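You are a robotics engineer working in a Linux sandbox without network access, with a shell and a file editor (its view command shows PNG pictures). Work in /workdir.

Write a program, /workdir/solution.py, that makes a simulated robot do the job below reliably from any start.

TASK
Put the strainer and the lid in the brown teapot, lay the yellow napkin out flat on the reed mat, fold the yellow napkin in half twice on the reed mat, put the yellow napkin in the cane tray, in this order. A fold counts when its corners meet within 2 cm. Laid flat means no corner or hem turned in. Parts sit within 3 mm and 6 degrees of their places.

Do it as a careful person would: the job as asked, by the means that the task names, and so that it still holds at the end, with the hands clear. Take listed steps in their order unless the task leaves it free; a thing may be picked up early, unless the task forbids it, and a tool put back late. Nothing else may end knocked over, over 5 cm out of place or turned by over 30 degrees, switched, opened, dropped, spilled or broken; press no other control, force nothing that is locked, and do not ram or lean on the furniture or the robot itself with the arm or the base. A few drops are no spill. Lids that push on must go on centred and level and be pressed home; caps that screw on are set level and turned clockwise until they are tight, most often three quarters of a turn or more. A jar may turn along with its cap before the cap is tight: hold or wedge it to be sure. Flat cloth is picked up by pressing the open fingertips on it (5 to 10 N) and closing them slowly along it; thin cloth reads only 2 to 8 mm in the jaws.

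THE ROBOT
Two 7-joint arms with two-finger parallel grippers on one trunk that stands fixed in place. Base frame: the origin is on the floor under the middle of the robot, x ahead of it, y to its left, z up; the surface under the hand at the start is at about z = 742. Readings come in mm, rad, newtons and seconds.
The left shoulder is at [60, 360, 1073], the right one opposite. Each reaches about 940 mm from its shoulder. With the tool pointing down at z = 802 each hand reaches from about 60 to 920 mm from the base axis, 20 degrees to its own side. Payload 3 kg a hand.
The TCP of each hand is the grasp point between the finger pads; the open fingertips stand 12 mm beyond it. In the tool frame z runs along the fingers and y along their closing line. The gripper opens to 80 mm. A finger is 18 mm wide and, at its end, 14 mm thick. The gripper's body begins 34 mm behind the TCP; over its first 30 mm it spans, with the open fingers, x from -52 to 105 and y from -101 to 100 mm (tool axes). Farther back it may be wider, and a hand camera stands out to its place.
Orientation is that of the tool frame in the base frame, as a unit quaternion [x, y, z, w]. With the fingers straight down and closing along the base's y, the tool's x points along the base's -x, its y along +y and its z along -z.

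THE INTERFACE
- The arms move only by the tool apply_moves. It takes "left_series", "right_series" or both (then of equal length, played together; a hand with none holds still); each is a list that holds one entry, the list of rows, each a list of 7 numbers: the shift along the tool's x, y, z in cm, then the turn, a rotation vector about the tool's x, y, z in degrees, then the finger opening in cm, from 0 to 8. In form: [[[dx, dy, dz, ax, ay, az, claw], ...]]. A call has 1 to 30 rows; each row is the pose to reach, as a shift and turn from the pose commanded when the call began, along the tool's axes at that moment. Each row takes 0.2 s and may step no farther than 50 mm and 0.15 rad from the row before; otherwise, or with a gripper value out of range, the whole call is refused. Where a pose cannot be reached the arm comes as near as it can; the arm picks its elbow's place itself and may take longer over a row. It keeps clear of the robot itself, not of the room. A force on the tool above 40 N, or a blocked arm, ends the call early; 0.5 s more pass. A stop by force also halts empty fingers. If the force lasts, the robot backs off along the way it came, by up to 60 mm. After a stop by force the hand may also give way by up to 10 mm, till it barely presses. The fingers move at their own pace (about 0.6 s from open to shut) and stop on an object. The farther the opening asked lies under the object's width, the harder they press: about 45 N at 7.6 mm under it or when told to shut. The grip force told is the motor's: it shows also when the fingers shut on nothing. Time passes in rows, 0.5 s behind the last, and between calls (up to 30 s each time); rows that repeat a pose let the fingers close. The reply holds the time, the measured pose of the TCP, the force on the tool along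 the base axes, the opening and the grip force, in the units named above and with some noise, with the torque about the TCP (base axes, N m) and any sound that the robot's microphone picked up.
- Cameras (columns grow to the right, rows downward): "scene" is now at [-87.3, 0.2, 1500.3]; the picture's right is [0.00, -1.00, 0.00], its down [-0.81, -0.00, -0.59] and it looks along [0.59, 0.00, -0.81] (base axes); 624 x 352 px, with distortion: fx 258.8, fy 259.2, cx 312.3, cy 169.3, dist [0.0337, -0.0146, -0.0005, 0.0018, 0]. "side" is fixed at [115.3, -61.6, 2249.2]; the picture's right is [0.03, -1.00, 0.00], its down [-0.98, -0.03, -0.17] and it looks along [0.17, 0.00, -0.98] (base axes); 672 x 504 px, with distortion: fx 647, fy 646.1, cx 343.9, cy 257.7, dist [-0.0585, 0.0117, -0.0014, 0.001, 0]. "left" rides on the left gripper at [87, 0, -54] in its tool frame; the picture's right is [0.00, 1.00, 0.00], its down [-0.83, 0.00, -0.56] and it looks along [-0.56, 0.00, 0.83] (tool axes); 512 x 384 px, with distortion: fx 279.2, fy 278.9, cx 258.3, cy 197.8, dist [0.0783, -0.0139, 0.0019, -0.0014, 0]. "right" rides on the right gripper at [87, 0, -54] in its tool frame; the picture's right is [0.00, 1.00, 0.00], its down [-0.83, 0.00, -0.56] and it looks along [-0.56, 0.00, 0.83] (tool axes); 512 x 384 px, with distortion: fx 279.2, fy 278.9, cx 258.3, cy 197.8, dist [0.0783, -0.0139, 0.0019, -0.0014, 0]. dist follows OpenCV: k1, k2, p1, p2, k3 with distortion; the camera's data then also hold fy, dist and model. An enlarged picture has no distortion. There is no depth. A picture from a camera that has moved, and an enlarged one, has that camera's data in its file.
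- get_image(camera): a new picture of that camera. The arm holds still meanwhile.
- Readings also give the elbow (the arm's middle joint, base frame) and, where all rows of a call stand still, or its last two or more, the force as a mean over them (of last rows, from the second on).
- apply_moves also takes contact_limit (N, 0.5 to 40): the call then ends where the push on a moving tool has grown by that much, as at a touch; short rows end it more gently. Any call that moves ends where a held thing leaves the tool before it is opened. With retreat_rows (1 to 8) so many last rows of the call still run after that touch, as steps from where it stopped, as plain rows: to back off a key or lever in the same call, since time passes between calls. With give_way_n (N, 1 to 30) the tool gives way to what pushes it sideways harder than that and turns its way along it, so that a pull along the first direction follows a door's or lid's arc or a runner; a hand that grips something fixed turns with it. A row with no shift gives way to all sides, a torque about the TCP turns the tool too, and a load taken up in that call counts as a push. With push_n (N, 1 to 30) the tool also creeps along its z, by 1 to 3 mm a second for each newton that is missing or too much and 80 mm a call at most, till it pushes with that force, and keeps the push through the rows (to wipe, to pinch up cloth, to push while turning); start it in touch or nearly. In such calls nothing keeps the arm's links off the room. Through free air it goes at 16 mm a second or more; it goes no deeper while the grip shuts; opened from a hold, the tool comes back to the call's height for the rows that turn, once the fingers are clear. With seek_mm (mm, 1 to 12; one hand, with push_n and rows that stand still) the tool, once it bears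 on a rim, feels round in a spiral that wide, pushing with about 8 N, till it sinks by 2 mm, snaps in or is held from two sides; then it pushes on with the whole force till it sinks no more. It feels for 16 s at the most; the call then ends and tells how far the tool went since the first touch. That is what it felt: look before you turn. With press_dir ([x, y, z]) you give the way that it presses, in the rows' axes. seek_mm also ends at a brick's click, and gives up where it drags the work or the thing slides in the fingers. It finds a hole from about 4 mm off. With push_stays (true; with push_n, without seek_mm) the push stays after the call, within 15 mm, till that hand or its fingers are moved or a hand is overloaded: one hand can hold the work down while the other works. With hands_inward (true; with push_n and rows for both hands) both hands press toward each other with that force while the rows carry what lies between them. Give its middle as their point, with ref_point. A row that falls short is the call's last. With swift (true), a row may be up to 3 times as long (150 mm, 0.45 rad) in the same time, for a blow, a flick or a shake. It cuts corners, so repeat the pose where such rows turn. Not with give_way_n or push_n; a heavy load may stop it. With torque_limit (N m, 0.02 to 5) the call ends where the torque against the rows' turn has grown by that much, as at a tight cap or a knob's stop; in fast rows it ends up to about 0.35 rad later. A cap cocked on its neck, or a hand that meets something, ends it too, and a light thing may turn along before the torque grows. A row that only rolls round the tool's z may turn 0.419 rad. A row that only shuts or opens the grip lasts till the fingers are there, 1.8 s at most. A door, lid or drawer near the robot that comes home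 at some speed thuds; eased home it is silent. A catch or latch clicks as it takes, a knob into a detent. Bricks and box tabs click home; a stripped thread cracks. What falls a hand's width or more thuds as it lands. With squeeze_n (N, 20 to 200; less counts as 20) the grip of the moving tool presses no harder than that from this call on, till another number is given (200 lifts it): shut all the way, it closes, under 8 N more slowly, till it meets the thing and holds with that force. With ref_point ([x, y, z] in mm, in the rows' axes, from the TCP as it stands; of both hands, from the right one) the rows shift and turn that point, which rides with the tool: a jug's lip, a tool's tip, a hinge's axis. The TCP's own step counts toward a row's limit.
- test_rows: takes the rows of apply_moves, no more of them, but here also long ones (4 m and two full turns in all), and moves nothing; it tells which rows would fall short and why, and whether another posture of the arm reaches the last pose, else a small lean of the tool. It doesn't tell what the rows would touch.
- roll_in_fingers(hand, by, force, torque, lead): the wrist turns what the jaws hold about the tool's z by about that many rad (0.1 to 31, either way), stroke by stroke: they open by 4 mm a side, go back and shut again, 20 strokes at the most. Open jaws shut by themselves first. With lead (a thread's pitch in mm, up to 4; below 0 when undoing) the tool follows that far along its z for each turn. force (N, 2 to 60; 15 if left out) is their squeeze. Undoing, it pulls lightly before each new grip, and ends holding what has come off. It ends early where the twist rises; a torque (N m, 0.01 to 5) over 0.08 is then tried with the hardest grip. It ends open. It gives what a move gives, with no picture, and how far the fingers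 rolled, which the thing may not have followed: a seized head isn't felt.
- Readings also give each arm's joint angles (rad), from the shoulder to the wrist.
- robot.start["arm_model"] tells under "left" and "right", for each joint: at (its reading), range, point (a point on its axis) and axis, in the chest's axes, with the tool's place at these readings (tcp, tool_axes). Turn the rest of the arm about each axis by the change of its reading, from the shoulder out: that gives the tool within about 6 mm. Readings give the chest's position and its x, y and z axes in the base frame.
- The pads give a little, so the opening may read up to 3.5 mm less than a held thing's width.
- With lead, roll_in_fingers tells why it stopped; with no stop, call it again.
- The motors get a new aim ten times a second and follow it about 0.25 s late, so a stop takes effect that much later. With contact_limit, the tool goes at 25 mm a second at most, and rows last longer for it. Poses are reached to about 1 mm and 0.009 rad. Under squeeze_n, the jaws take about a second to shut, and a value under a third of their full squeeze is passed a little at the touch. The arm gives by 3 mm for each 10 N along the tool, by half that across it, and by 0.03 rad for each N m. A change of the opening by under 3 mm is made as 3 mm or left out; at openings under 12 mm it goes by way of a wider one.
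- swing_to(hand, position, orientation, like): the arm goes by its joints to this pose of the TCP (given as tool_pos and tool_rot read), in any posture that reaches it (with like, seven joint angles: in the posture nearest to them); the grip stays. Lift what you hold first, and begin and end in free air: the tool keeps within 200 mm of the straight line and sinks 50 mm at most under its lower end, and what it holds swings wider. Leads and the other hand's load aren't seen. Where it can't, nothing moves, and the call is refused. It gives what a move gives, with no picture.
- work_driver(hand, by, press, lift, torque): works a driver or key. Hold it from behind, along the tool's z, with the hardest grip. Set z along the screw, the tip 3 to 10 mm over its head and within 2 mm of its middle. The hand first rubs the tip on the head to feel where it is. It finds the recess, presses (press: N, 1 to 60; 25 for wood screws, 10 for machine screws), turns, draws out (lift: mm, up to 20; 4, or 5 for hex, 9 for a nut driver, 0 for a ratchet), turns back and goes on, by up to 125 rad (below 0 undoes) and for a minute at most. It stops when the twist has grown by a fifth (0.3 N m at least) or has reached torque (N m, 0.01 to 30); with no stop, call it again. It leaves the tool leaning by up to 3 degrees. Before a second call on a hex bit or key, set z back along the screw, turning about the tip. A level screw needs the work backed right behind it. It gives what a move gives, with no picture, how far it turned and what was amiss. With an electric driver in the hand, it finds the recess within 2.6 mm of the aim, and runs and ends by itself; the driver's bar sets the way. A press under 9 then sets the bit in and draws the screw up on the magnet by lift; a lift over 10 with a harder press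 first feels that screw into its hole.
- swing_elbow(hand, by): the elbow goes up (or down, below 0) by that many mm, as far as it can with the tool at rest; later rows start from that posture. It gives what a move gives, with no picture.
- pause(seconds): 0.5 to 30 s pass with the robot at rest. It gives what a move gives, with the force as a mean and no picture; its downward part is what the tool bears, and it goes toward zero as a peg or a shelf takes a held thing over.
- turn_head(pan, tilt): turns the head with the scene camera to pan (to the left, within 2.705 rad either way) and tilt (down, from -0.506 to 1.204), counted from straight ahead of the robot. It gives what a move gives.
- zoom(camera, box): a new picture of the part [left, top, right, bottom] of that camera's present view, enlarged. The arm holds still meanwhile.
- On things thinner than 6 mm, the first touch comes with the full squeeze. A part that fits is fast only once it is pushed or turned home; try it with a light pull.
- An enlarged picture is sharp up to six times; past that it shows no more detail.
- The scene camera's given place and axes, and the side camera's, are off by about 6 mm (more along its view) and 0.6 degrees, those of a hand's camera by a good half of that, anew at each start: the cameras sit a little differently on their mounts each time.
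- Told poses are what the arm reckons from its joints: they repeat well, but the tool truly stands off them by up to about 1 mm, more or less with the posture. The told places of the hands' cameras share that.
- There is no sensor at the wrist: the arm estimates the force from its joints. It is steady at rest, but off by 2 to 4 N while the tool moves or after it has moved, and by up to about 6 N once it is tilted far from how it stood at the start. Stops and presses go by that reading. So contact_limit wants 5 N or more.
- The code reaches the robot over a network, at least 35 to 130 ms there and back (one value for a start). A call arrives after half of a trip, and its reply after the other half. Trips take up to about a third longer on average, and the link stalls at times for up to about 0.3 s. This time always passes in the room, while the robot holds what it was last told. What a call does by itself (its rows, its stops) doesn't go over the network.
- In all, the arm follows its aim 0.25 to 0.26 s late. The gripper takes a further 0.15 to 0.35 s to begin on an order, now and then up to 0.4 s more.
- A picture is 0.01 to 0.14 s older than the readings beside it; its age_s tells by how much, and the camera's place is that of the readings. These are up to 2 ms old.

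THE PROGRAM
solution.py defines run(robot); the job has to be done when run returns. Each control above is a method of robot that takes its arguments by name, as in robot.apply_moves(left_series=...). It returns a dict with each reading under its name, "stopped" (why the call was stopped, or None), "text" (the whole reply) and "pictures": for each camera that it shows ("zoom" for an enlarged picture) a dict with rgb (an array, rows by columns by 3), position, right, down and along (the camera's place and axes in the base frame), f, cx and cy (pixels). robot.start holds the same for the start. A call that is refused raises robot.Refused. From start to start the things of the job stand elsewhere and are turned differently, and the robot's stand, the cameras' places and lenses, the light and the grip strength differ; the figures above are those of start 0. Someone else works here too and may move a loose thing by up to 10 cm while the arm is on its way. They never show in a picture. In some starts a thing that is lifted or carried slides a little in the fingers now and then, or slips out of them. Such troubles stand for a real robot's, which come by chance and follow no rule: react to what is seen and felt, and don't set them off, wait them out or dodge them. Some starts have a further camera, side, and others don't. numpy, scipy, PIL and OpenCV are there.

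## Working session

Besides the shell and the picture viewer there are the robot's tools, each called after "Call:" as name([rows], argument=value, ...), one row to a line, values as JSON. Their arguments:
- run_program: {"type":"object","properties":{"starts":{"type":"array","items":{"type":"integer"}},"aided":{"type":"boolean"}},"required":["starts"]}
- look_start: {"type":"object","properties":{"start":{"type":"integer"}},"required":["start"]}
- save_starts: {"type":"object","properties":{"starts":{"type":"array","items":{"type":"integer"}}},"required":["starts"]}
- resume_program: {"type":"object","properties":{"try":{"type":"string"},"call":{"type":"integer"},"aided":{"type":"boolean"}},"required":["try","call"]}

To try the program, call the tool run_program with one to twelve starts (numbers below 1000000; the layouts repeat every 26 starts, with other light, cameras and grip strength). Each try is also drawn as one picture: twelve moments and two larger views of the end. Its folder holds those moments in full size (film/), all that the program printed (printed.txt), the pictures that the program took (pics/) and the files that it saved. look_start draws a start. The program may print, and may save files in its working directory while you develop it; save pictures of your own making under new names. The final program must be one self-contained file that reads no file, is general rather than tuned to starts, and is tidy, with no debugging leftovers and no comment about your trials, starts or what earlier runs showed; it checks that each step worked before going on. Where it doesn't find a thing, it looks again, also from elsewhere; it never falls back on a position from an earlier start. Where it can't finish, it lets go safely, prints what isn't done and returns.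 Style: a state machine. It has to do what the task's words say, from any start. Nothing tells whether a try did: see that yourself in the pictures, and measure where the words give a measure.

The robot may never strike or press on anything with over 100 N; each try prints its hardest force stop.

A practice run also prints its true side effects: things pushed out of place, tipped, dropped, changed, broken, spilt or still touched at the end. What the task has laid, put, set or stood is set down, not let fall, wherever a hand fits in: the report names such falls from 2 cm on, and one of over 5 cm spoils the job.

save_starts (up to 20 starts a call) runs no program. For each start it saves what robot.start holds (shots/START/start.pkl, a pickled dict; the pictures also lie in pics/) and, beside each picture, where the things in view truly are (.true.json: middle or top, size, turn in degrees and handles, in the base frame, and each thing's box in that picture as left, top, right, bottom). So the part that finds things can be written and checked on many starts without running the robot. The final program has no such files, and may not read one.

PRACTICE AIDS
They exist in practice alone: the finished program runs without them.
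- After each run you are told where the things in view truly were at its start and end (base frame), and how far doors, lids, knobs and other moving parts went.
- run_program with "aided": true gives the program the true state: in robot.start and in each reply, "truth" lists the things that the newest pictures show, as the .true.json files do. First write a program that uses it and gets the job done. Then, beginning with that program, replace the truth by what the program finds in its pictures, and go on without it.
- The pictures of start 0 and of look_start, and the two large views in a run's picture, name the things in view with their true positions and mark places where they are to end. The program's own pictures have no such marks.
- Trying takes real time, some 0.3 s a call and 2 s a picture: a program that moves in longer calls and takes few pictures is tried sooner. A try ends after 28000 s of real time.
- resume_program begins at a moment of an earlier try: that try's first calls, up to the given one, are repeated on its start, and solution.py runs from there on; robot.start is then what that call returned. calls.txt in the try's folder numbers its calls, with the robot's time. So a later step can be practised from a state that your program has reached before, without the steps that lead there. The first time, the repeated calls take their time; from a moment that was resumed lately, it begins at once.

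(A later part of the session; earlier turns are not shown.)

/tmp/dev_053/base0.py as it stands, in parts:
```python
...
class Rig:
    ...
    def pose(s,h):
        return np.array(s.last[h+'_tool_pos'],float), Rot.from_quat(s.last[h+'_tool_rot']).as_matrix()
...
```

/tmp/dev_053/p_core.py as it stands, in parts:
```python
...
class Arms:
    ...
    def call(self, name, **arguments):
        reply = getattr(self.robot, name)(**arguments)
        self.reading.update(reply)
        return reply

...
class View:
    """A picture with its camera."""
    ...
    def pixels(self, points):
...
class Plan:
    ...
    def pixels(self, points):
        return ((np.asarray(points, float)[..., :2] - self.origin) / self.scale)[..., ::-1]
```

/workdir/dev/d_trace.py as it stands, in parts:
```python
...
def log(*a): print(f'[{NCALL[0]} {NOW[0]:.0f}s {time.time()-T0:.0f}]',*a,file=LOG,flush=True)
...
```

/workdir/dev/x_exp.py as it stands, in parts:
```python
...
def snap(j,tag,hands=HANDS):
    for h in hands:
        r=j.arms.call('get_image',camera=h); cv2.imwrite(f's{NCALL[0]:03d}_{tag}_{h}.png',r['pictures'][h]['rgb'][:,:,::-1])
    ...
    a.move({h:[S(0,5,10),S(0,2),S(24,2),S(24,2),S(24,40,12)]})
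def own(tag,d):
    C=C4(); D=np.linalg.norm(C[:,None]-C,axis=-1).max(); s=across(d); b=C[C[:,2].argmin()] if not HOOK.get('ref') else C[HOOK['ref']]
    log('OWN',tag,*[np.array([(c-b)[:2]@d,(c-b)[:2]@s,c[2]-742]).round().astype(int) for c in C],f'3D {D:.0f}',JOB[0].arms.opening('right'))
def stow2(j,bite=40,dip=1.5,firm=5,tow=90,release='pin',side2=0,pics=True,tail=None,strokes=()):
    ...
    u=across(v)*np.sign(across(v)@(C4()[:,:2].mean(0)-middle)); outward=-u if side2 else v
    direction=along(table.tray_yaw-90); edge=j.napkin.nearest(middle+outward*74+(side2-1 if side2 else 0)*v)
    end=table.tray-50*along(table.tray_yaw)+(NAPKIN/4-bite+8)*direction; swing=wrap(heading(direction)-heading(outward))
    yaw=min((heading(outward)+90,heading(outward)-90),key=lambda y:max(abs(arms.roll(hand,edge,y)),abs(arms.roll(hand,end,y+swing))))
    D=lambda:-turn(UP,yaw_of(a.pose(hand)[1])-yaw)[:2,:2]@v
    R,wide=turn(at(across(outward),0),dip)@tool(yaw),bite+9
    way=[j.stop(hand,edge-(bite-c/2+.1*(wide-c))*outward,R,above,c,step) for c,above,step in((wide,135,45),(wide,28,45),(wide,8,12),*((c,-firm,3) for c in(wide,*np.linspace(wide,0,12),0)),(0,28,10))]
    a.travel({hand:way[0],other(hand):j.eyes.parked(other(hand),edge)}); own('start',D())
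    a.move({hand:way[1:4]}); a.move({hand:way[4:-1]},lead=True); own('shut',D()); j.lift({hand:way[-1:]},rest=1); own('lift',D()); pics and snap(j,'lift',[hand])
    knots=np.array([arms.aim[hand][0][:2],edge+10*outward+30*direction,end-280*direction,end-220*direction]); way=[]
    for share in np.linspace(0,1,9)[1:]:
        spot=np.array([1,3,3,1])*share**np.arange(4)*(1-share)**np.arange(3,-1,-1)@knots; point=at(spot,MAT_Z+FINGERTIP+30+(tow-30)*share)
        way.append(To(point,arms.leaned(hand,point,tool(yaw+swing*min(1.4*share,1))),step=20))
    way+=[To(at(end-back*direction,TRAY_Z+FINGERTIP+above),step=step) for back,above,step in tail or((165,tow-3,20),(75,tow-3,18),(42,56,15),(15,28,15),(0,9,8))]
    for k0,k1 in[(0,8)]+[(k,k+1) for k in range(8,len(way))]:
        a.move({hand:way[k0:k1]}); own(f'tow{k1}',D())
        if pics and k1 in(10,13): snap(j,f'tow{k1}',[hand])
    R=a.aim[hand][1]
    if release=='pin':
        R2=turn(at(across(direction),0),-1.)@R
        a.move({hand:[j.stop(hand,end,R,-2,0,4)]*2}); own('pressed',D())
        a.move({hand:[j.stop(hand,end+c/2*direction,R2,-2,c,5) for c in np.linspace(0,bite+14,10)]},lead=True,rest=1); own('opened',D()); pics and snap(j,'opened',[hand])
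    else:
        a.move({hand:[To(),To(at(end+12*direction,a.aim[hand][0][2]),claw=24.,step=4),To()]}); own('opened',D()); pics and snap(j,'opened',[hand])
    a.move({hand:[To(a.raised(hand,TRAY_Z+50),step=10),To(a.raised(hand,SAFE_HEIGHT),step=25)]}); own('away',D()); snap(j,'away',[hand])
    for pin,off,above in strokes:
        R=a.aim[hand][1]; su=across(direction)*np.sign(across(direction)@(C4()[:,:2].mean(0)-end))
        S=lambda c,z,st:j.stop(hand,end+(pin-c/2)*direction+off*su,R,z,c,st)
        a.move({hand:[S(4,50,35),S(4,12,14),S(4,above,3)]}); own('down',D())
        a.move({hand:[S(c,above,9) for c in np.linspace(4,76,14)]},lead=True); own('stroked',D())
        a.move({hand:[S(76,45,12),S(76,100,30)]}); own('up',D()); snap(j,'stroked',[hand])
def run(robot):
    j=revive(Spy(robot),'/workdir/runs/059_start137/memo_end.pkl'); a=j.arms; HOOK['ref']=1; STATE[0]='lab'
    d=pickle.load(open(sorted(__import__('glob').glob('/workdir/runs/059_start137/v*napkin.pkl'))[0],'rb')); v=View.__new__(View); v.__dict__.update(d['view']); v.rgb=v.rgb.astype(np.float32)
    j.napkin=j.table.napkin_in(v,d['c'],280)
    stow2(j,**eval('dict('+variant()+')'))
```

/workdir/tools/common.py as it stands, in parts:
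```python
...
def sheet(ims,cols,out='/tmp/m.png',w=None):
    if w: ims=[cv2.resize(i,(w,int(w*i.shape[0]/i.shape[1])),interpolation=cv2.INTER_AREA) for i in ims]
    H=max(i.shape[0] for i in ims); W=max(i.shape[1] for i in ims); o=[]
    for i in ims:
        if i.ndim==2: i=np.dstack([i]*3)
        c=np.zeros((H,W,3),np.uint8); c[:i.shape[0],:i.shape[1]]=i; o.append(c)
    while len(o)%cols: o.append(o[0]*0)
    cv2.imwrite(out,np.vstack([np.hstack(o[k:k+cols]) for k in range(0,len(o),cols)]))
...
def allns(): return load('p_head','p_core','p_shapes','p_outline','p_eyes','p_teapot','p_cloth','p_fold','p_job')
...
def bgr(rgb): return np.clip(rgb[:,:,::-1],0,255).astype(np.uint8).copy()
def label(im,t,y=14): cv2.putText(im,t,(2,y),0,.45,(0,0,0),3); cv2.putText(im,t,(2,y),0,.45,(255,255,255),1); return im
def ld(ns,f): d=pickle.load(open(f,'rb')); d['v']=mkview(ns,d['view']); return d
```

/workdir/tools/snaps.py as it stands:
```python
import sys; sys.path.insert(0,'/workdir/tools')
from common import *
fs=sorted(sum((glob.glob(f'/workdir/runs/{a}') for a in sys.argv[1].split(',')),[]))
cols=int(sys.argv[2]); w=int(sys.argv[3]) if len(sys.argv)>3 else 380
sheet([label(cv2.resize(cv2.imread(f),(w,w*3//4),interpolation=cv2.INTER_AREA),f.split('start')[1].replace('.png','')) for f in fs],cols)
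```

View /tmp/m1.png

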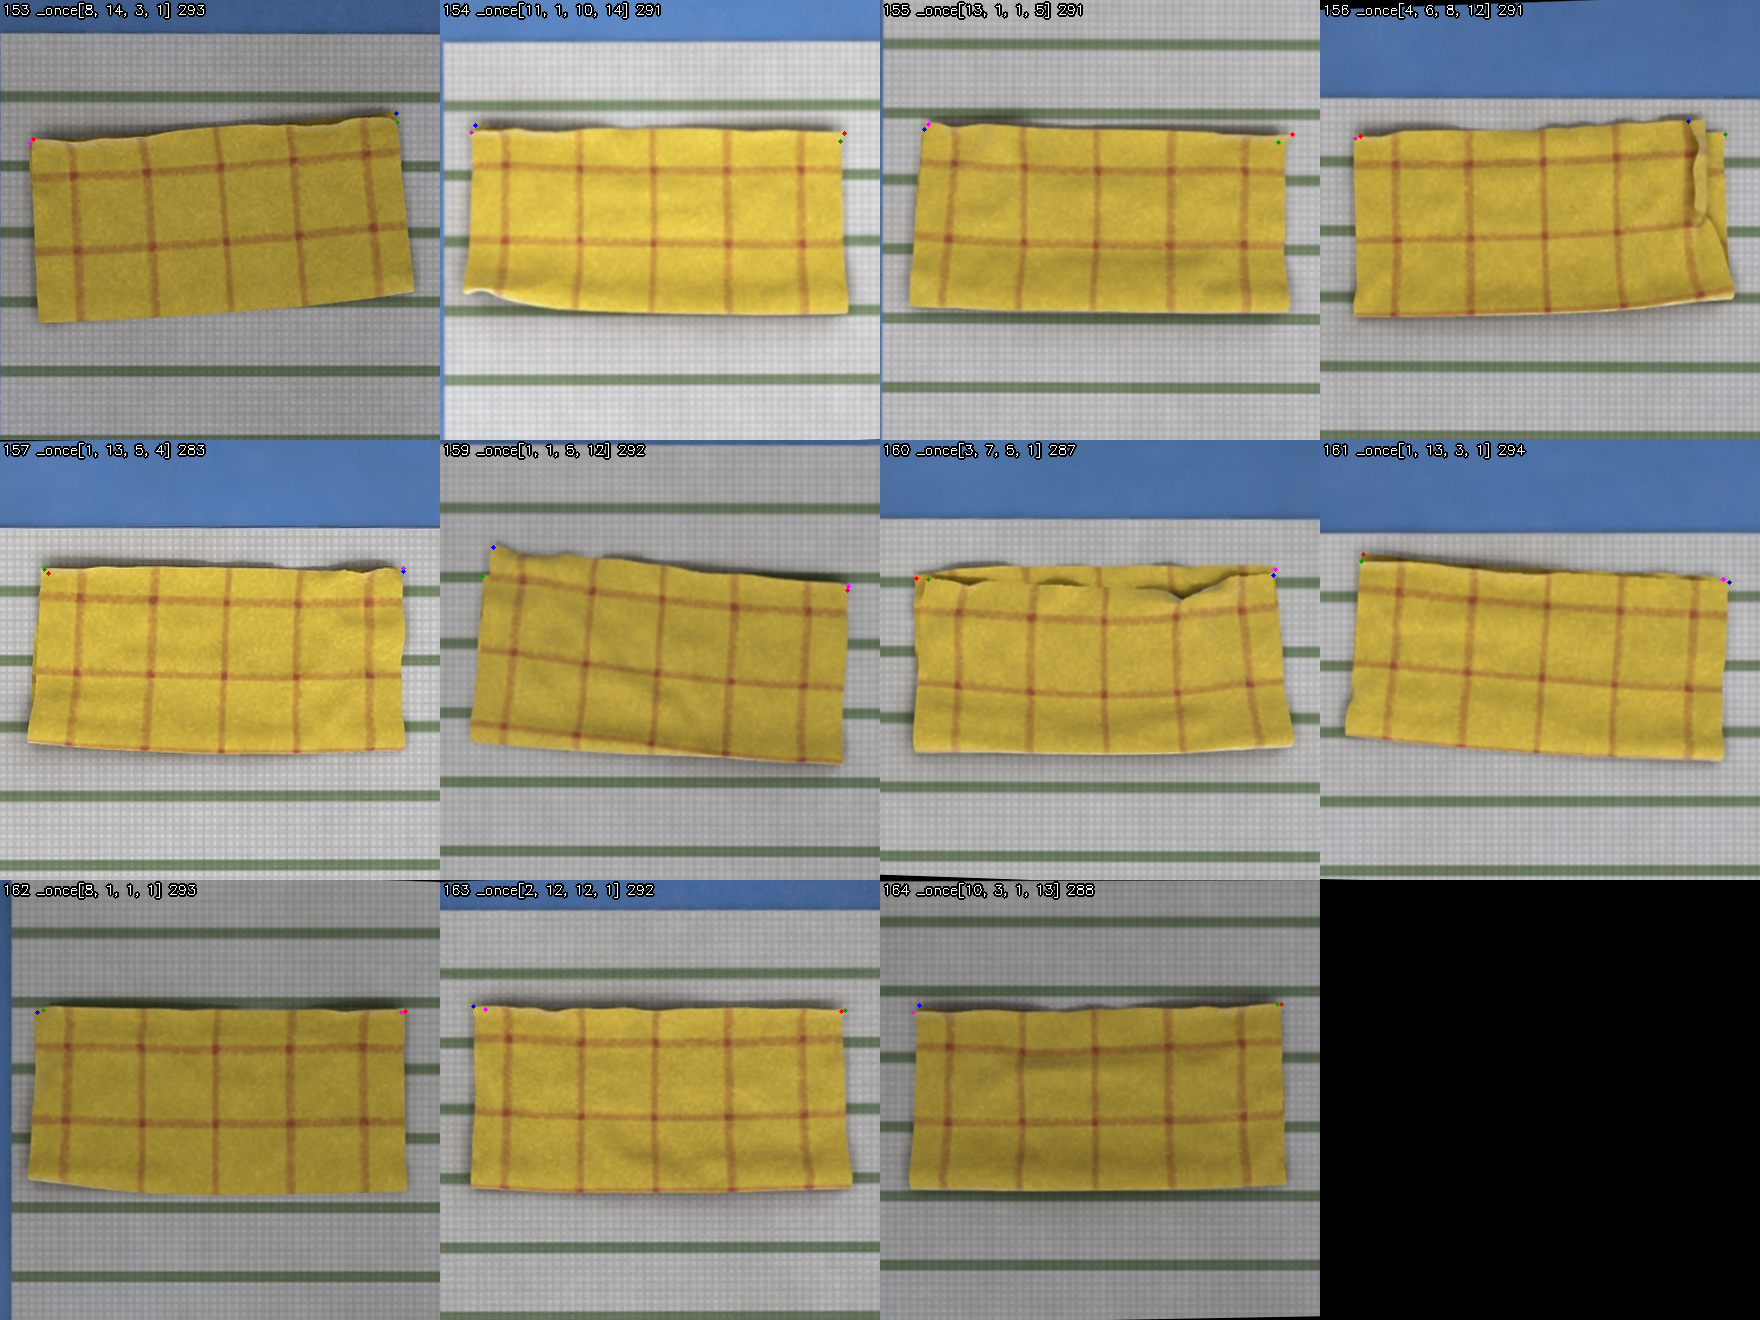

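View /tmp/m.png

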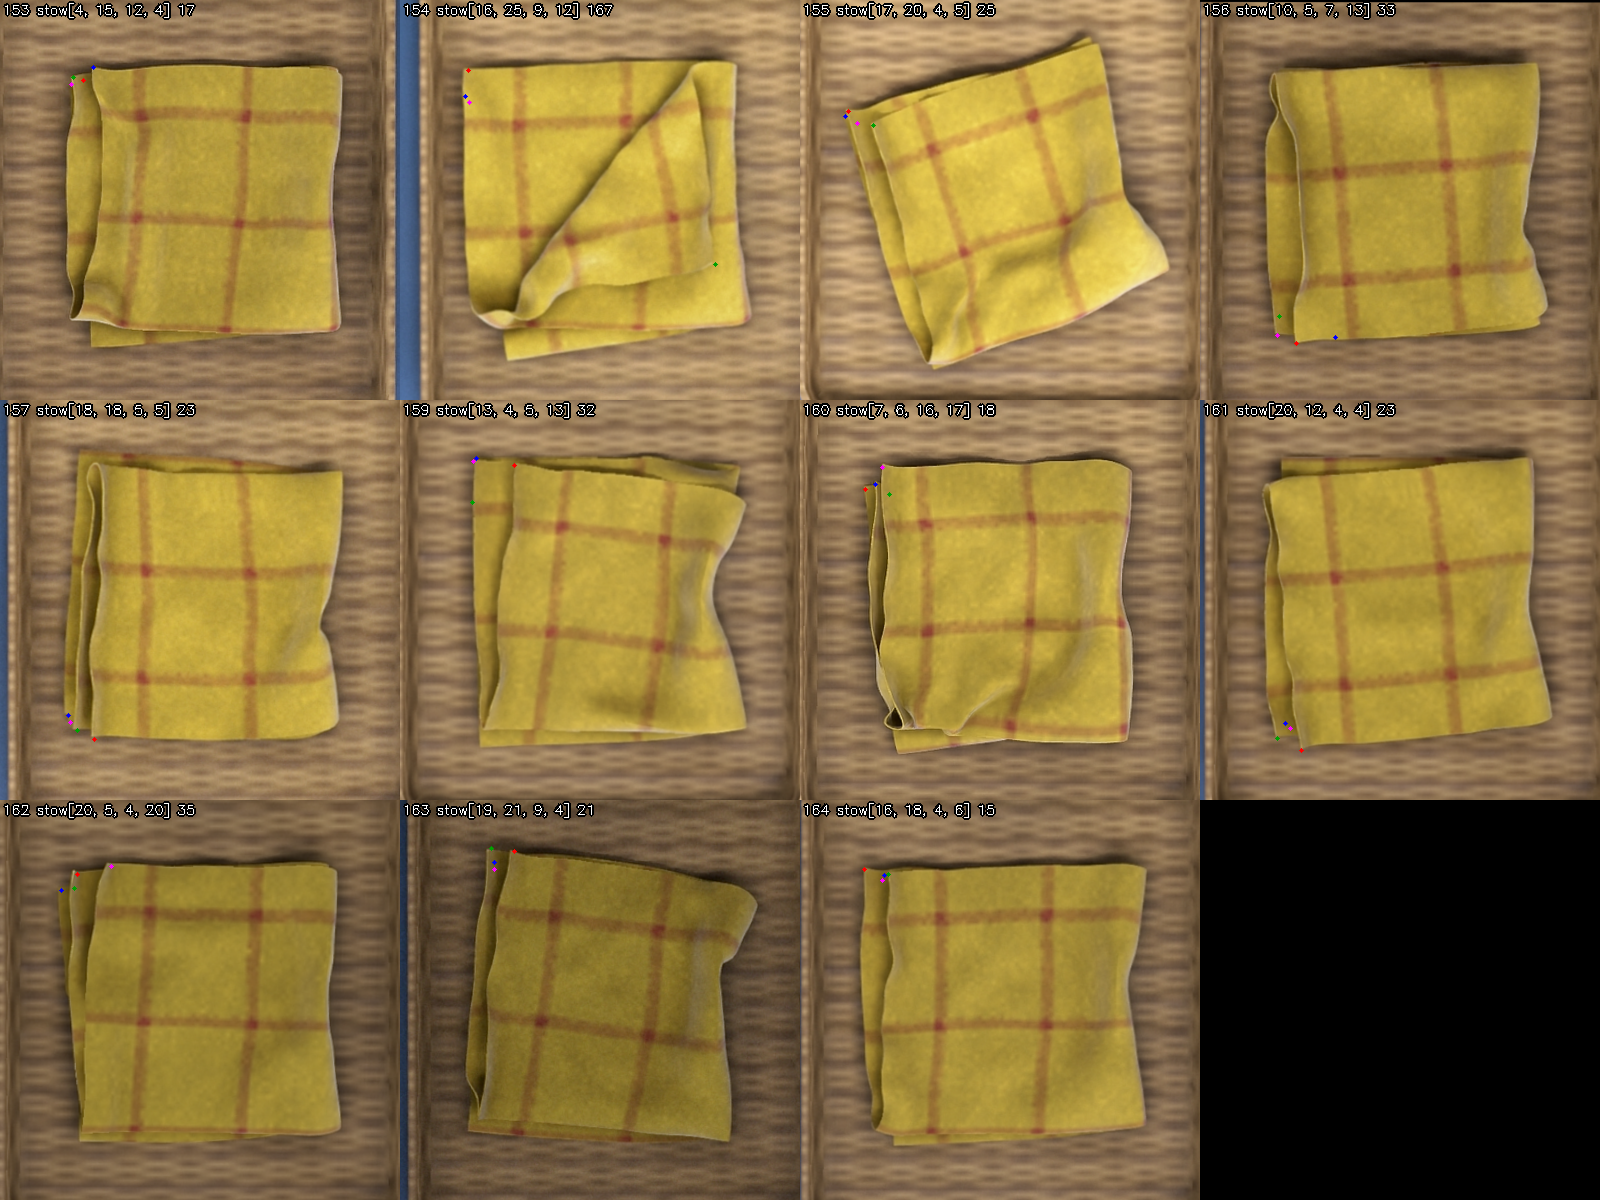

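```bash
cd /workdir; python3 - <<'E'
import sys; sys.path.insert(0,'tools')
from common import *
ns=allns(); ims=[]
for r in sorted(glob.glob('runs/067*')):
    for f in sorted(glob.glob(r+'/v*lift_*.pkl')):
        d=ld(ns,f); C=np.array(d['truth']['yellow napkin']['own_corners'],float); p=d['pose'][0]
        if np.linalg.norm(C-p,axis=1).min()>60: continue
        im=bgr(d['v'].rgb); label(im,r[-3:]+f[-9:-4]); ims.append(im)
sheet(ims,4,w=400)
E
grep -v STAGE runs/067_start158/log.txt | cut -c1-260; grep -v STAGE runs/067_start159/log.txt | grep -A8 'STATE fold_again' | cut -c1-260; grep STAGE runs/067_start159/log.txt | tail -16 | cut -c1-200
```

```text
[0 0s 0] STATE survey
[9 14s 21]    mat [ 716.  -120.1] [715.0, -120.0, 742.0] [ 1.1  0.5 -4.3 -0.2 -0.1  0.2] [ 1.9  3.  -2.6 -0.  -0.3 -0.4]
[11 18s 27]    pot [ 820.4 -472.4] [('rainer', [825.0, 313.0, 768.0], 0), ('ot lid', [873.0, 181.0, 756.0], 0), ('teapot', [820.0, -470.0, 785.0], 0)]
[11 18s 27]    tray [ 701.  -470.1] 0 [697.0, -470.0, 751.0]
[11 18s 27] STATE find_part
[13 22s 33] STATE pick_part
[16 26s 38]    see [824.9 313.5 740. ] [('rainer', [825.0, 313.0, 768.0], 0)]
[18 28s 42]    moved {'contact_limit': 7} L[825.  313.8 792.1] F[ 0.9 -0.4  1.3] o79.9
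[19 28s 44]    see [825.6 313.6 740.2] [('rainer', [825.0, 313.0, 768.0], 0)]
[20 30s 45] STATE set_part_on_mat
[21 32s 48]    STOP stopped in row 7 (left hand): the held thing left the tool; the commanded pose is now the  [38.3, 79.9]
[21 32s 48]    move False {'left': (0.0, 0.0)}
[21 32s 48] STATE part_slipped ('rainer', [830.0, 264.0, 770.0], 79) ('ot lid', [873.0, 181.0, 756.0], 0) ('teapot', [820.0, -470.0, 785.0], 0)
[22 33s 50] STATE find_part
[36 51s 80] STUCK the strainer was not found standing on the table
[37 54s 84] END 0 open 0.23 near 177 all 204 [[555, 237, 741], [596, 149, 741], [758, 221, 741], [583, 259, 760]]
[158 284s 740] STATE fold_again
[158 284s 740]    QUAD [[539.2, -228.6], [780.6, -75.6], [697.1, 57.0], [452.3, -113.5]]
[162 296s 795]    lift True [(3.6, 7.8), (8.4, 28.0)] open 0.45 near 25 all 248 [[574, -202, 763], [770, -52, 744], [776, -76, 748], [576, -205, 767]]
[175 316s 921]    fold check_fold [678.1 -49.8] [-0.8 -0.6]
[175 316s 921] STATE check_fold
[177 322s 931]    SWING left True
[178 322s 932] NAPKIN after fold_again area 28 box [152.  159.4] flaws  open 0.28 near 127 all 139 [[644, -54, 746], [771, -52, 743], [782, -73, 743], [782, -71, 752]] 
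[181 326s 940]    pot None [('rainer', [719.0, -473.0, 808.0], 0), ('ot lid', [718.0, -474.0, 846.0], 0), ('teapot', [720.0, -470.0, 785.0], 0)]
[181 326s 940]    tray [ 595.8 -470.6] 0 [597.0, -470.0, 751.0]
[145 256s 635]    STAGE open {"C": [[722.0, -230.0, 743.0], [732.0, 62.0, 749.0], [687.0, 58.0, 754.0], [707.0, -227.0, 754.0]], "L": [720.1, 47.3, 806.1], "R": [717.2, -218.5, 803.7], "o": [24.0, 24.
[147 264s 676]    STAGE done {"C": [[719.0, -230.0, 743.0], [730.0, 62.0, 743.0], [752.0, 52.0, 747.0], [719.0, -228.0, 754.0]], "L": [708.0, 46.7, 801.3], "R": [705.1, -218.2, 799.3], "o": [76.0, 76.
[158 284s 740]    STAGE start {"C": [[536.0, -228.0, 743.0], [772.0, -53.0, 744.0], [779.0, -76.0, 747.0], [538.0, -226.0, 753.0]], "L": [599.9, 438.4, 961.9], "R": [650.4, -96.8, 1087.4], "o": [79.6,
[162 296s 795]    STAGE grip {"C": [[574.0, -202.0, 763.0], [770.0, -52.0, 744.0], [776.0, -76.0, 748.0], [576.0, -205.0, 767.0]], "L": [492.6, -92.8, 778.7], "R": [569.9, -191.4, 775.9], "o": [3.6, 8
[165 298s 807]    STAGE arc0 {"C": [[579.0, -204.0, 784.0], [770.0, -52.0, 743.0], [776.0, -76.0, 748.0], [596.0, -192.0, 796.0]], "L": [514.9, -77.8, 807.7], "R": [590.1, -178.1, 804.6], "o": [3.6, 8
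[166 299s 817]    STAGE arc1 {"C": [[550.0, -135.0, 748.0], [770.0, -52.0, 743.0], [777.0, -75.0, 747.0], [628.0, -171.0, 836.0]], "L": [547.4, -56.7, 847.0], "R": [622.8, -156.7, 844.7], "o": [3.6, 8
[167 300s 826]    STAGE arc2 {"C": [[577.0, -84.0, 761.0], [770.0, -52.0, 743.0], [780.0, -73.0, 747.0], [659.0, -150.0, 859.0]], "L": [581.7, -33.7, 869.2], "R": [654.1, -135.3, 867.6], "o": [3.6, 8.
[168 301s 834]    STAGE arc3 {"C": [[585.0, -79.0, 747.0], [770.0, -52.0, 743.0], [780.0, -73.0, 747.0], [691.0, -129.0, 834.0]], "L": [614.3, -12.5, 845.5], "R": [686.0, -114.9, 842.9], "o": [3.6, 8.
[169 302s 843]    STAGE arc4 {"C": [[590.0, -79.0, 749.0], [770.0, -52.0, 743.0], [780.0, -73.0, 747.0], [719.0, -111.0, 802.0]], "L": [643.4, 7.3, 813.9], "R": [713.7, -96.3, 810.9], "o": [3.6, 8.4]}
[170 303s 851]    STAGE arc5 {"C": [[601.0, -70.0, 755.0], [770.0, -52.0, 743.0], [780.0, -73.0, 747.0], [739.0, -96.0, 769.0]], "L": [665.3, 22.0, 781.0], "R": [734.6, -82.1, 777.7], "o": [3.6, 8.4]}
[171 304s 860]    STAGE arc6 {"C": [[614.0, -61.0, 756.0], [772.0, -52.0, 743.0], [782.0, -73.0, 747.0], [750.0, -89.0, 759.0]], "L": [677.2, 29.0, 770.2], "R": [745.7, -75.0, 767.4], "o": [3.6, 8.4]}
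[172 305s 867]    STAGE arc7 {"C": [[621.0, -69.0, 754.0], [772.0, -52.0, 743.0], [782.0, -72.0, 747.0], [750.0, -90.0, 753.0]], "L": [677.7, 29.4, 763.9], "R": [745.6, -75.2, 761.9], "o": [3.6, 8.4]}
[173 308s 882]    STAGE open {"C": [[621.0, -69.0, 752.0], [772.0, -52.0, 743.0], [782.0, -72.0, 743.0], [776.0, -74.0, 758.0]], "L": [686.8, 36.6, 808.1], "R": [755.6, -69.2, 805.3], "o": [24.0, 23.6
[175 316s 921]    STAGE done {"C": [[644.0, -54.0, 746.0], [771.0, -52.0, 743.0], [782.0, -73.0, 743.0], [782.0, -71.0, 752.0]], "L": [685.5, 35.4, 803.9], "R": [753.2, -69.7, 801.2], "o": [75.6, 76.0
[185 342s 1005]    STAGE scooped {"C": [[651.0, -36.0, 768.0], [778.0, -48.0, 743.0], [788.0, -69.0, 743.0], [788.0, -67.0, 752.0]], "L": [600.2, 440.9, 959.8], "R": [661.7, -62.9, 782.5], "o": [79.6,
[188 353s 1074]    STAGE stowed {"C": [[616.0, -423.0, 755.0], [597.0, -399.0, 746.0], [621.0, -401.0, 747.0], [618.0, -401.0, 755.0]], "L": [600.2, 440.9, 959.7], "R": [544.2, -522.2, 889.9], "o": [7
```

View /tmp/m.png

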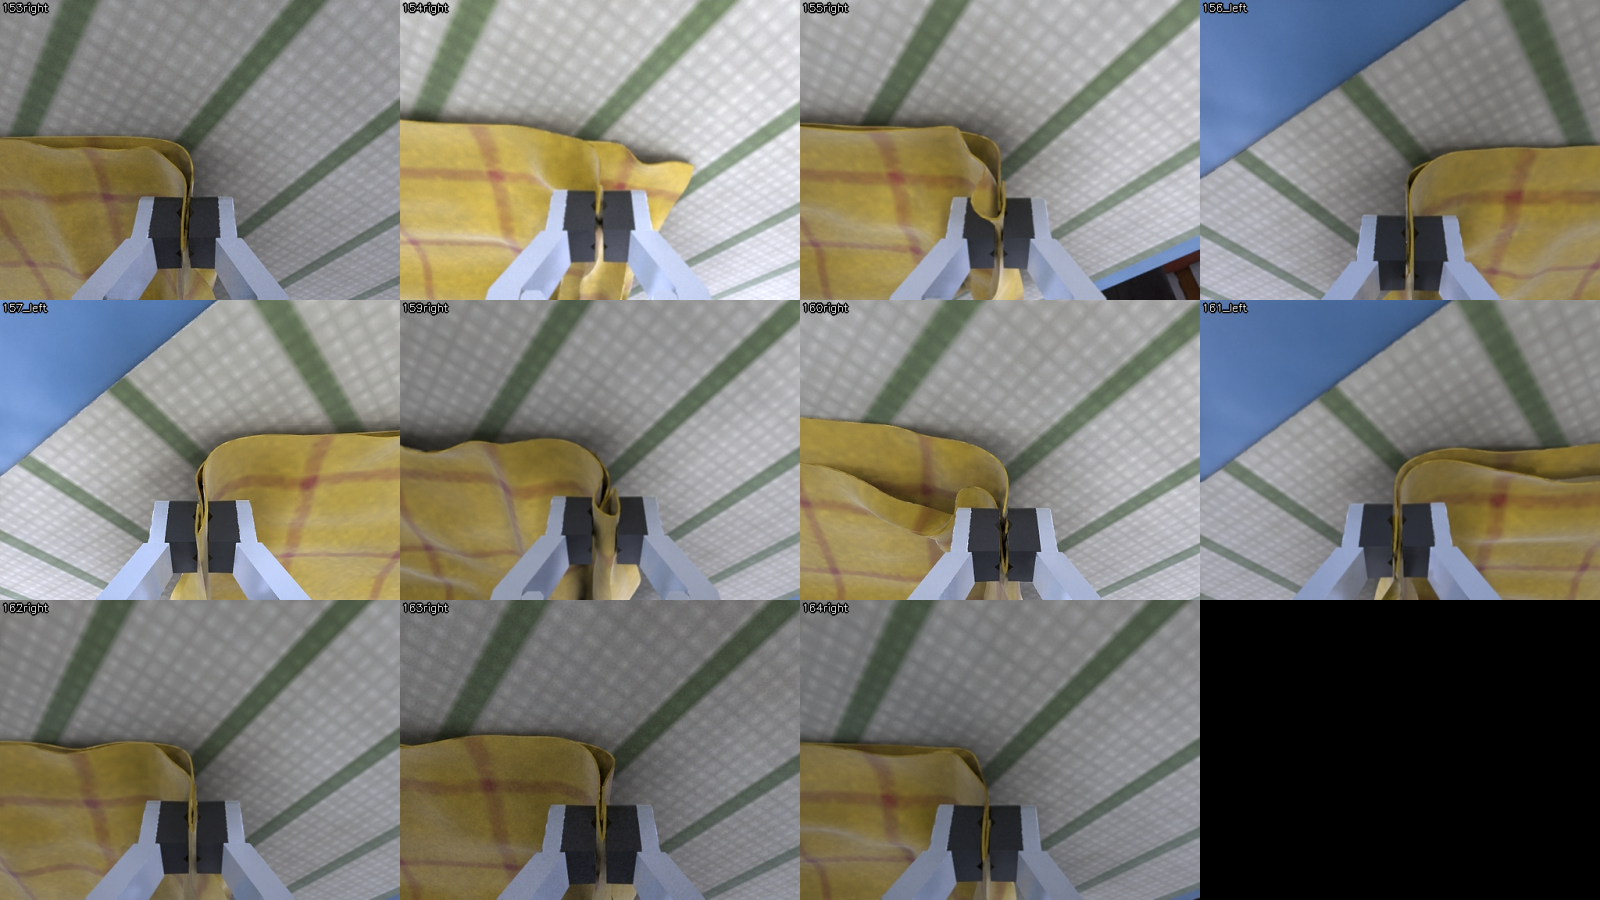

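```bash
cd /workdir; cat > tools/layers.py <<'E'
import sys,glob,re,json,numpy as np
def i(v): return '('+','.join(f'{x:.0f}' for x in v)+')'
for run in sys.argv[1].split(','):
  for f in sorted(glob.glob(f'/workdir/runs/{run}*/log.txt')):
    st={}; kind=None
    for l in open(f):
        if 'STATE fold_' in l: kind=l.split()[-1]; st={} if kind=='fold_again' else st
        if ' QUAD ' in l: Q=np.array(json.loads(l.split('QUAD')[1]))
        if ' STAGE ' in l:
            m=re.search(r'STAGE (\S+) (.*)',l); S={k:np.array(v) for k,v in json.loads(m[2]).items()}
            if kind=='fold_once':
                if m[1]=='start': near=np.argsort(S['C'][:,0])[:2]
                continue
            st[m[1]]=S
            if m[1]!='stowed' or 'open' not in st: continue
            d=Q[1:3].mean(0)-Q[[0,3]].mean(0); d/=np.linalg.norm(d); C0=st['start']['C']; o=np.argsort(C0[:,:2]@d); src,dst=o[:2],o[2:]
            s=np.array([-d[1],d[0]]); s*=np.sign(s@(C0[:,:2].mean(0)-Q.mean(0)))
            order=[*sorted(dst,key=lambda k:k in near),*sorted(src,key=lambda k:k not in near)]
            out=[f.split('start')[1].split('/')[0]]
            for k in('arc7','open','done','stowed'):
                C=st[k]['C'][order]; dd,ss=d,s
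                if k=='stowed': dd=np.array([0,1.]); ss=np.array([np.sign(C[:,0].mean()-S['R'][0]),0])
                R=C-C[0]; out+=['|',k[:4],'v',i(R[1:,:2]@dd),'u',i(R[1:,:2]@ss),'z',i(R[1:,2])] if k!='arc7' else ['z',i(C[2:,2]-st[k]['R'][2])]
            print(*out)
E
python3 tools/layers.py 054,067
```

```text
131 z (-6,-10) | open v (-4,-6,-10) u (4,4,6) z (-1,15,10) | done v (-4,8,2) u (4,5,6) z (0,10,4) | stow v (35,33,-3) u (64,82,110) z (-6,-6,-10)
133 z (-5,-11) | open v (-4,-8,-50) u (-4,-2,-4) z (3,22,23) | done v (-5,12,-25) u (-3,-3,4) z (3,4,14) | stow v (0,4,-21) u (-7,0,-30) z (3,7,14)
133 z (-5,-11) | open v (-4,-8,-50) u (-4,-2,-4) z (3,22,23) | done v (-5,12,-25) u (-3,-3,4) z (3,4,14) | stow v (1,4,-21) u (-6,0,-30) z (3,8,14)
136 z (-12,-8) | open v (3,-7,-119) u (-3,-6,-121) z (1,10,9) | done v (2,11,-87) u (-2,-2,-127) z (0,11,5) | stow v (4,15,-21) u (-2,1,-93) z (0,10,15)
137 z (-6,3) | open v (3,-11,-143) u (2,0,-126) z (6,22,24) | done v (2,2,-141) u (2,5,-128) z (3,13,25) | stow v (2,3,-36) u (4,4,-185) z (3,14,24)
137 z (-6,3) | open v (3,-11,-143) u (2,0,-126) z (6,22,24) | done v (2,2,-141) u (2,5,-128) z (3,13,25) | stow v (2,-4,-159) u (3,6,-112) z (4,16,18)
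139 z (5,-8) | open v (-2,-1,-118) u (1,0,-87) z (1,2,6) | done v (-2,4,-94) u (-0,3,-113) z (0,1,7) | stow v (0,4,-6) u (1,2,-1) z (1,1,12)
140 z (-12,-7) | open v (-3,-16,-150) u (-1,2,-125) z (1,13,7) | done v (-3,-2,-145) u (-1,2,-129) z (1,10,8) | stow v (-1,-6,-162) u (0,2,-122) z (1,13,8)
141 z (-13,-18) | open v (9,-13,-141) u (-10,-15,-143) z (10,9,1) | done v (7,-2,-143) u (-9,-17,-142) z (10,17,1) | stow v (3,-9,-167) u (-10,-16,-115) z (12,17,0)
144 z (-3,-14) | open v (3,-18,-44) u (-4,2,-11) z (0,18,4) | done v (3,7,-29) u (-5,4,-2) z (0,7,15) | stow v (5,0,-16) u (0,6,-23) z (0,8,15)
144 z (-3,-14) | open v (3,-18,-44) u (-4,2,-11) z (0,18,4) | done v (3,7,-29) u (-5,4,-2) z (0,7,15) | stow v (5,0,-15) u (0,6,-22) z (0,8,15)
144 z (-3,-14) | open v (3,-18,-44) u (-4,2,-11) z (0,18,4) | done v (3,7,-29) u (-5,4,-2) z (0,7,15) | stow v (5,0,-15) u (0,5,-23) z (0,7,15)
144 z (-3,-14) | open v (3,-18,-44) u (-4,2,-11) z (0,18,4) | done v (3,7,-29) u (-5,4,-2) z (0,7,15) | stow v (3,3,-27) u (-4,-12,-10) z (0,6,16)
148 z (-2,-14) | open v (-4,5,-20) u (0,-5,-14) z (9,15,10) | done v (-3,7,-7) u (1,-5,-10) z (7,9,16) | stow v (-10,-5,-21) u (-1,-3,-11) z (9,12,17)
149 z (10,-0) | open v (7,17,12) u (2,4,-0) z (1,6,6) | done v (6,17,10) u (3,4,5) z (1,5,5) | stow v (0,5,-8) u (6,13,-2) z (1,6,4)
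149 z (10,-0) | open v (7,17,12) u (2,4,-0) z (1,6,6) | done v (6,17,10) u (3,4,5) z (1,5,5) | stow v (2,5,-10) u (3,-2,7) z (2,5,2)
151 z (-10,-12) | open v (8,-3,-12) u (-4,1,4) z (5,16,14) | done v (8,8,5) u (-5,3,6) z (3,11,12) | stow v (9,2,-3) u (4,7,5) z (4,11,12)
151 z (-10,-12) | open v (8,-3,-12) u (-4,1,4) z (5,16,14) | done v (8,8,5) u (-5,3,6) z (3,11,12) | stow v (9,1,-9) u (4,4,-7) z (5,11,13)
151 z (-10,-12) | open v (8,-3,-12) u (-4,1,4) z (5,16,14) | done v (8,8,5) u (-5,3,6) z (3,11,12) | stow v (8,0,-12) u (3,1,-10) z (4,10,12)
151 z (-10,-12) | open v (8,-3,-12) u (-4,1,4) z (5,16,14) | done v (8,8,5) u (-5,3,6) z (3,11,12) | stow v (9,1,-12) u (3,1,-10) z (4,10,12)
151 z (-10,-12) | open v (8,-3,-12) u (-4,1,4) z (5,16,14) | done v (8,8,5) u (-5,3,6) z (3,11,12) | stow v (9,0,-14) u (3,-1,-13) z (4,11,13)
151 z (-10,-12) | open v (8,-3,-12) u (-4,1,4) z (5,16,14) | done v (8,8,5) u (-5,3,6) z (3,11,12) | stow v (8,-3,-17) u (3,-7,-19) z (4,11,13)
152 z (-10,-6) | open v (-0,1,-20) u (-4,8,3) z (0,8,22) | done v (1,1,1) u (-3,9,11) z (0,5,6) | stow v (0,-5,-19) u (-3,6,12) z (1,8,9)
153 z (2,-9) | open v (-5,9,-13) u (2,-1,-4) z (0,13,16) | done v (-5,15,10) u (2,1,-2) z (0,4,8) | stow v (-7,-3,-13) u (2,2,8) z (0,11,8)
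154 z (-11,-3) | open v (1,-24,-128) u (-4,3,-94) z (5,19,11) | done v (2,8,-115) u (-3,11,-106) z (1,5,10) | stow v (-3,-3,-134) u (-4,13,-90) z (3,7,16)
155 z (-10,-13) | open v (1,-5,-19) u (-2,4,-10) z (0,19,16) | done v (2,6,-6) u (-1,5,-7) z (0,11,15) | stow v (-7,-4,-18) u (-4,1,-7) z (1,13,16)
156 z (-1,0) | open v (-30,-7,-13) u (12,6,7) z (4,10,12) | done v (-29,1,-10) u (12,7,11) z (3,7,3) | stow v (-31,0,-10) u (11,9,14) z (2,8,5)
157 z (-7,-9) | open v (3,-8,-17) u (-6,-2,-6) z (1,17,17) | done v (2,5,1) u (-6,-0,-1) z (0,10,13) | stow v (1,-6,-15) u (-4,2,7) z (0,13,13)
159 z (-9,-8) | open v (-3,-9,-135) u (22,21,-69) z (0,15,9) | done v (-2,-1,-107) u (24,22,-69) z (0,9,3) | stow v (-2,-2,-24) u (24,21,19) z (1,9,9)
160 z (-4,-12) | open v (-7,1,-11) u (-5,-3,2) z (1,17,21) | done v (-7,11,9) u (-5,-1,7) z (0,8,10) | stow v (-13,-7,-11) u (-3,1,10) z (-1,9,10)
161 z (0,-8) | open v (3,0,-8) u (-4,0,1) z (1,12,17) | done v (4,9,6) u (-4,2,3) z (0,8,14) | stow v (3,6,-8) u (-3,4,9) z (0,8,16)
162 z (-6,-13) | open v (-3,-2,-19) u (1,10,8) z (0,15,16) | done v (-3,9,-7) u (1,10,12) z (0,13,15) | stow v (-7,-11,-29) u (1,6,10) z (1,16,16)
163 z (-7,-12) | open v (7,-5,-18) u (-0,6,6) z (6,19,17) | done v (7,10,-3) u (-0,7,8) z (2,12,13) | stow v (-1,-1,-13) u (3,8,7) z (5,17,15)
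164 z (-3,-11) | open v (2,6,-13) u (-3,4,-4) z (3,16,18) | done v (2,10,-3) u (-3,5,1) z (1,12,13) | stow v (1,9,-4) u (-3,1,-2) z (2,12,14)
```

```bash
cd /workdir; python3 - <<'E'
s=open('tools/layers.py').read()
s=s.replace("for k in('arc7','open','done','stowed'):","for k in('done','scooped','stowed'):").replace("if k!='arc7' else","if k!='arc7' else").replace("            print(*out)","            print(*out,'base moved',i([(st['scooped']['C'][order[0]]-st['done']['C'][order[0]])[:2]@d]),'jaw',st['scooped']['o'][1],S['o'][1],'head',round(np.degrees(np.arctan2(d[1],d[0]))))")
open('tools/layers.py','w').write(s)
E
python3 tools/layers.py 067
```

```text
153 | done v (-5,15,10) u (2,1,-2) z (0,4,8) | scoo v (-3,16,9) u (1,1,-0) z (0,5,8) | stow v (-7,-3,-13) u (2,2,8) z (0,11,8) base moved (9) jaw 5.0 23.8 head 34
154 | done v (2,8,-115) u (-3,11,-106) z (1,5,10) | scoo v (3,9,-85) u (-4,9,-104) z (0,-3,45) | stow v (-3,-3,-134) u (-4,13,-90) z (3,7,16) base moved (11) jaw 8.7 23.8 head 32
155 | done v (2,6,-6) u (-1,5,-7) z (0,11,15) | scoo v (2,7,-8) u (-3,2,-8) z (0,12,15) | stow v (-7,-4,-18) u (-4,1,-7) z (1,13,16) base moved (18) jaw 3.1 24.1 head 34
156 | done v (-29,1,-10) u (12,7,11) z (3,7,3) | scoo v (-31,1,-8) u (8,7,10) z (4,8,5) | stow v (-31,0,-10) u (11,9,14) z (2,8,5) base moved (7) jaw 4.1 23.8 head -34
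157 | done v (2,5,1) u (-6,-0,-1) z (0,10,13) | scoo v (3,5,1) u (-5,1,1) z (1,12,14) | stow v (1,-6,-15) u (-4,2,7) z (0,13,13) base moved (6) jaw 2.7 23.8 head -33
159 | done v (-2,-1,-107) u (24,22,-69) z (0,9,3) | scoo v (-3,-2,-99) u (23,21,-80) z (0,9,25) | stow v (-2,-2,-24) u (24,21,19) z (1,9,9) base moved (8) jaw 4.0 24.0 head 34
160 | done v (-7,11,9) u (-5,-1,7) z (0,8,10) | scoo v (-6,8,4) u (-5,-3,7) z (1,11,12) | stow v (-13,-7,-11) u (-3,1,10) z (-1,9,10) base moved (13) jaw 2.8 23.8 head 34
161 | done v (4,9,6) u (-4,2,3) z (0,8,14) | scoo v (4,8,-1) u (-4,2,4) z (0,9,15) | stow v (3,6,-8) u (-3,4,9) z (0,8,16) base moved (13) jaw 8.0 24.3 head -34
162 | done v (-3,9,-7) u (1,10,12) z (0,13,15) | scoo v (-3,8,-11) u (1,9,9) z (0,13,15) | stow v (-7,-11,-29) u (1,6,10) z (1,16,16) base moved (13) jaw 4.5 24.1 head 34
163 | done v (7,10,-3) u (-0,7,8) z (2,12,13) | scoo v (8,10,-0) u (0,7,8) z (2,13,13) | stow v (-1,-1,-13) u (3,8,7) z (5,17,15) base moved (9) jaw 2.9 24.0 head 33
164 | done v (2,10,-3) u (-3,5,1) z (1,12,13) | scoo v (2,10,-2) u (-3,4,-0) z (2,12,14) | stow v (1,9,-4) u (-3,1,-2) z (2,12,14) base moved (12) jaw 3.5 24.6 head 33
```

```bash
cd /workdir/dev; python3 - <<'E'
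s=open('x_lab2.py').read()
s=s.replace("        if pics and k1 in(10,13): snap(j,f'tow{k1}',[hand])\n","        if pics: film(j,f'tow{k1}')\n")
s=s.replace("pics and snap(j,'lift',[hand])","pics and film(j,'lift')").replace("pics and snap(j,'opened',[hand])","pics and film(j,'opened')")
s=s.replace("def own(tag,d):",'''def film(j,tag):
    if 'head' not in HOOK:
        j.arms.call('turn_head',pan=-0.45,tilt=0.85); HOOK['head']=View(j.arms.call('get_image',camera='scene')['pictures']['scene'])
    p=j.arms.pose('right')[0]; u=HOOK['head'].pixels([p[0],p[1]+40,790]); w=44
    r=j.arms.call('zoom',camera='scene',box=[int(u[0]-w),int(u[1]-.75*w),int(u[0]+w),int(u[1]+.75*w)]); cv2.imwrite(f's{NCALL[0]:03d}_{tag}.png',r['pictures']['zoom']['rgb'][:,:,::-1])
def own(tag,d):''')
open('x_lab2.py','w').write(s)
e=open('x_exp.py').read(); open('x_exp.py','w').write(s+e[e.index('def run(robot)'):])
E
echo "release='x',tow=140,tail=((165,140,20),(118,137,12),(115,115,10),(95,95,10),(70,76,12),(42,54,15),(15,28,15),(0,9,8))" > queue.txt; cd ..; tools/mk.sh 640 x_exp.py
```

```text
1786 ../solution.py
```

Call:
resume_program(try="059_start137", call=170, aided=true)

```text
start 137: the program ran to its end; ended at 328 s after 30 calls; force stops 0; side effects: none; picture: runs/068_start137/film.png
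truly, at the start (base frame, mm): teapot strainer middle [672.0, 234.0, 768.0], turned -63.0 degrees; brown teapot lid middle [681.0, 424.0, 756.0], turned 13.0 degrees; yellow napkin middle [468.0, 339.0, 760.0], its own corners [[391.0, 335.0, 741.0], [465.0, 270.0, 741.0], [586.0, 335.0, 741.0], [418.0, 376.0, 759.0]], 22% lying open; reed mat top [565.0, -20.0, 742.0], turned 0.0 degrees; tea tray top [547.0, -370.0, 745.0], turned -90.0 degrees; brown teapot middle [670.0, -370.0, 785.0], turned -90.0 degrees; cane tray middle [547.0, -370.0, 751.0], turned -90.0 degrees
truly, at the end (base frame, mm): teapot strainer middle [669.0, -373.0, 808.0], turned -65.0 degrees; brown teapot lid middle [669.0, -373.0, 846.0], turned 13.0 degrees; yellow napkin middle [500.0, -362.0, 748.0], its own corners [[431.0, -285.0, 750.0], [435.0, -288.0, 746.0], [428.0, -303.0, 755.0], [437.0, -292.0, 760.0]], 26% lying open; reed mat top [565.0, -20.0, 742.0], turned 0.0 degrees; tea tray top [547.0, -370.0, 745.0], turned -90.0 degrees; cane tray middle [547.0, -370.0, 751.0], turned -90.0 degrees; brown teapot middle [670.0, -370.0, 785.0], turned -90.0 degrees
```

```bash
cd /workdir; cat runs/068*/log.txt | cut -c1-200; python3 tools/snaps.py '068*/s0*.png' 4 400
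```

```text
[1 297s 2] VARIANT release='x',tow=140,tail=((165,140,20),(118,137,12),(115,115,10),(95,95,10),(70,76,12),(42,54,15),(15,28,15),(0,9,8))
[2 300s 4] OWN start [5 2 4] [0 0 1] [-8  3  9] [-2  1 14] 3D 14 48.8
[4 306s 20] OWN shut [5 1 4] [0 0 1] [-7  3  9] [-1  0 14] 3D 14 10.2
[5 308s 25]    lift True [(8.9, 18.0)] 
[5 308s 25] OWN lift [5 2 4] [0 0 1] [-10   3   9] [-2  0 14] 3D 15 8.9
[9 314s 51] OWN tow8 [17  2  7] [0 0 9] [27 11 30] [30  2 17] 3D 36 6.3
[11 315s 56] OWN tow9 [16  3 10] [ 0  0 13] [28 12 34] [30  3 19] 3D 37 6.3
[13 316s 62] OWN tow10 [ 7  3 19] [ 0  0 19] [-2  7 34] [10 -2 27] 3D 18 5.9
[15 318s 67] OWN tow11 [13  2  1] [0 0 6] [ 5  6 18] [17 -4  9] 3D 19 5.9
[17 319s 72] OWN tow12 [9 3 1] [0 0 5] [ 4  6 21] [17 -3 12] 3D 21 5.9
[19 320s 79] OWN tow13 [11  5 11] [ 0  0 11] [-4  7 25] [11 -2 24] 3D 21 5.9
[21 321s 85] OWN tow14 [ 0  4 14] [0 0 4] [-14   6  12] [-5 -2 19] 3D 17 5.9
[23 323s 91] OWN tow15 [3 4 8] [0 0 4] [-15   6  13] [-4 -2 18] 3D 19 5.9
[25 324s 98] OWN tow16 [3 4 8] [0 0 4] [-15   7  12] [-4 -2 18] 3D 19 5.9
[27 326s 105] OWN opened [3 4 8] [0 0 4] [-15   7  13] [-4 -2 18] 3D 19 24.1
[29 328s 108] OWN away [3 4 8] [0 0 4] [-15   7  13] [-4 -2 18] 3D 19 24.1
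```

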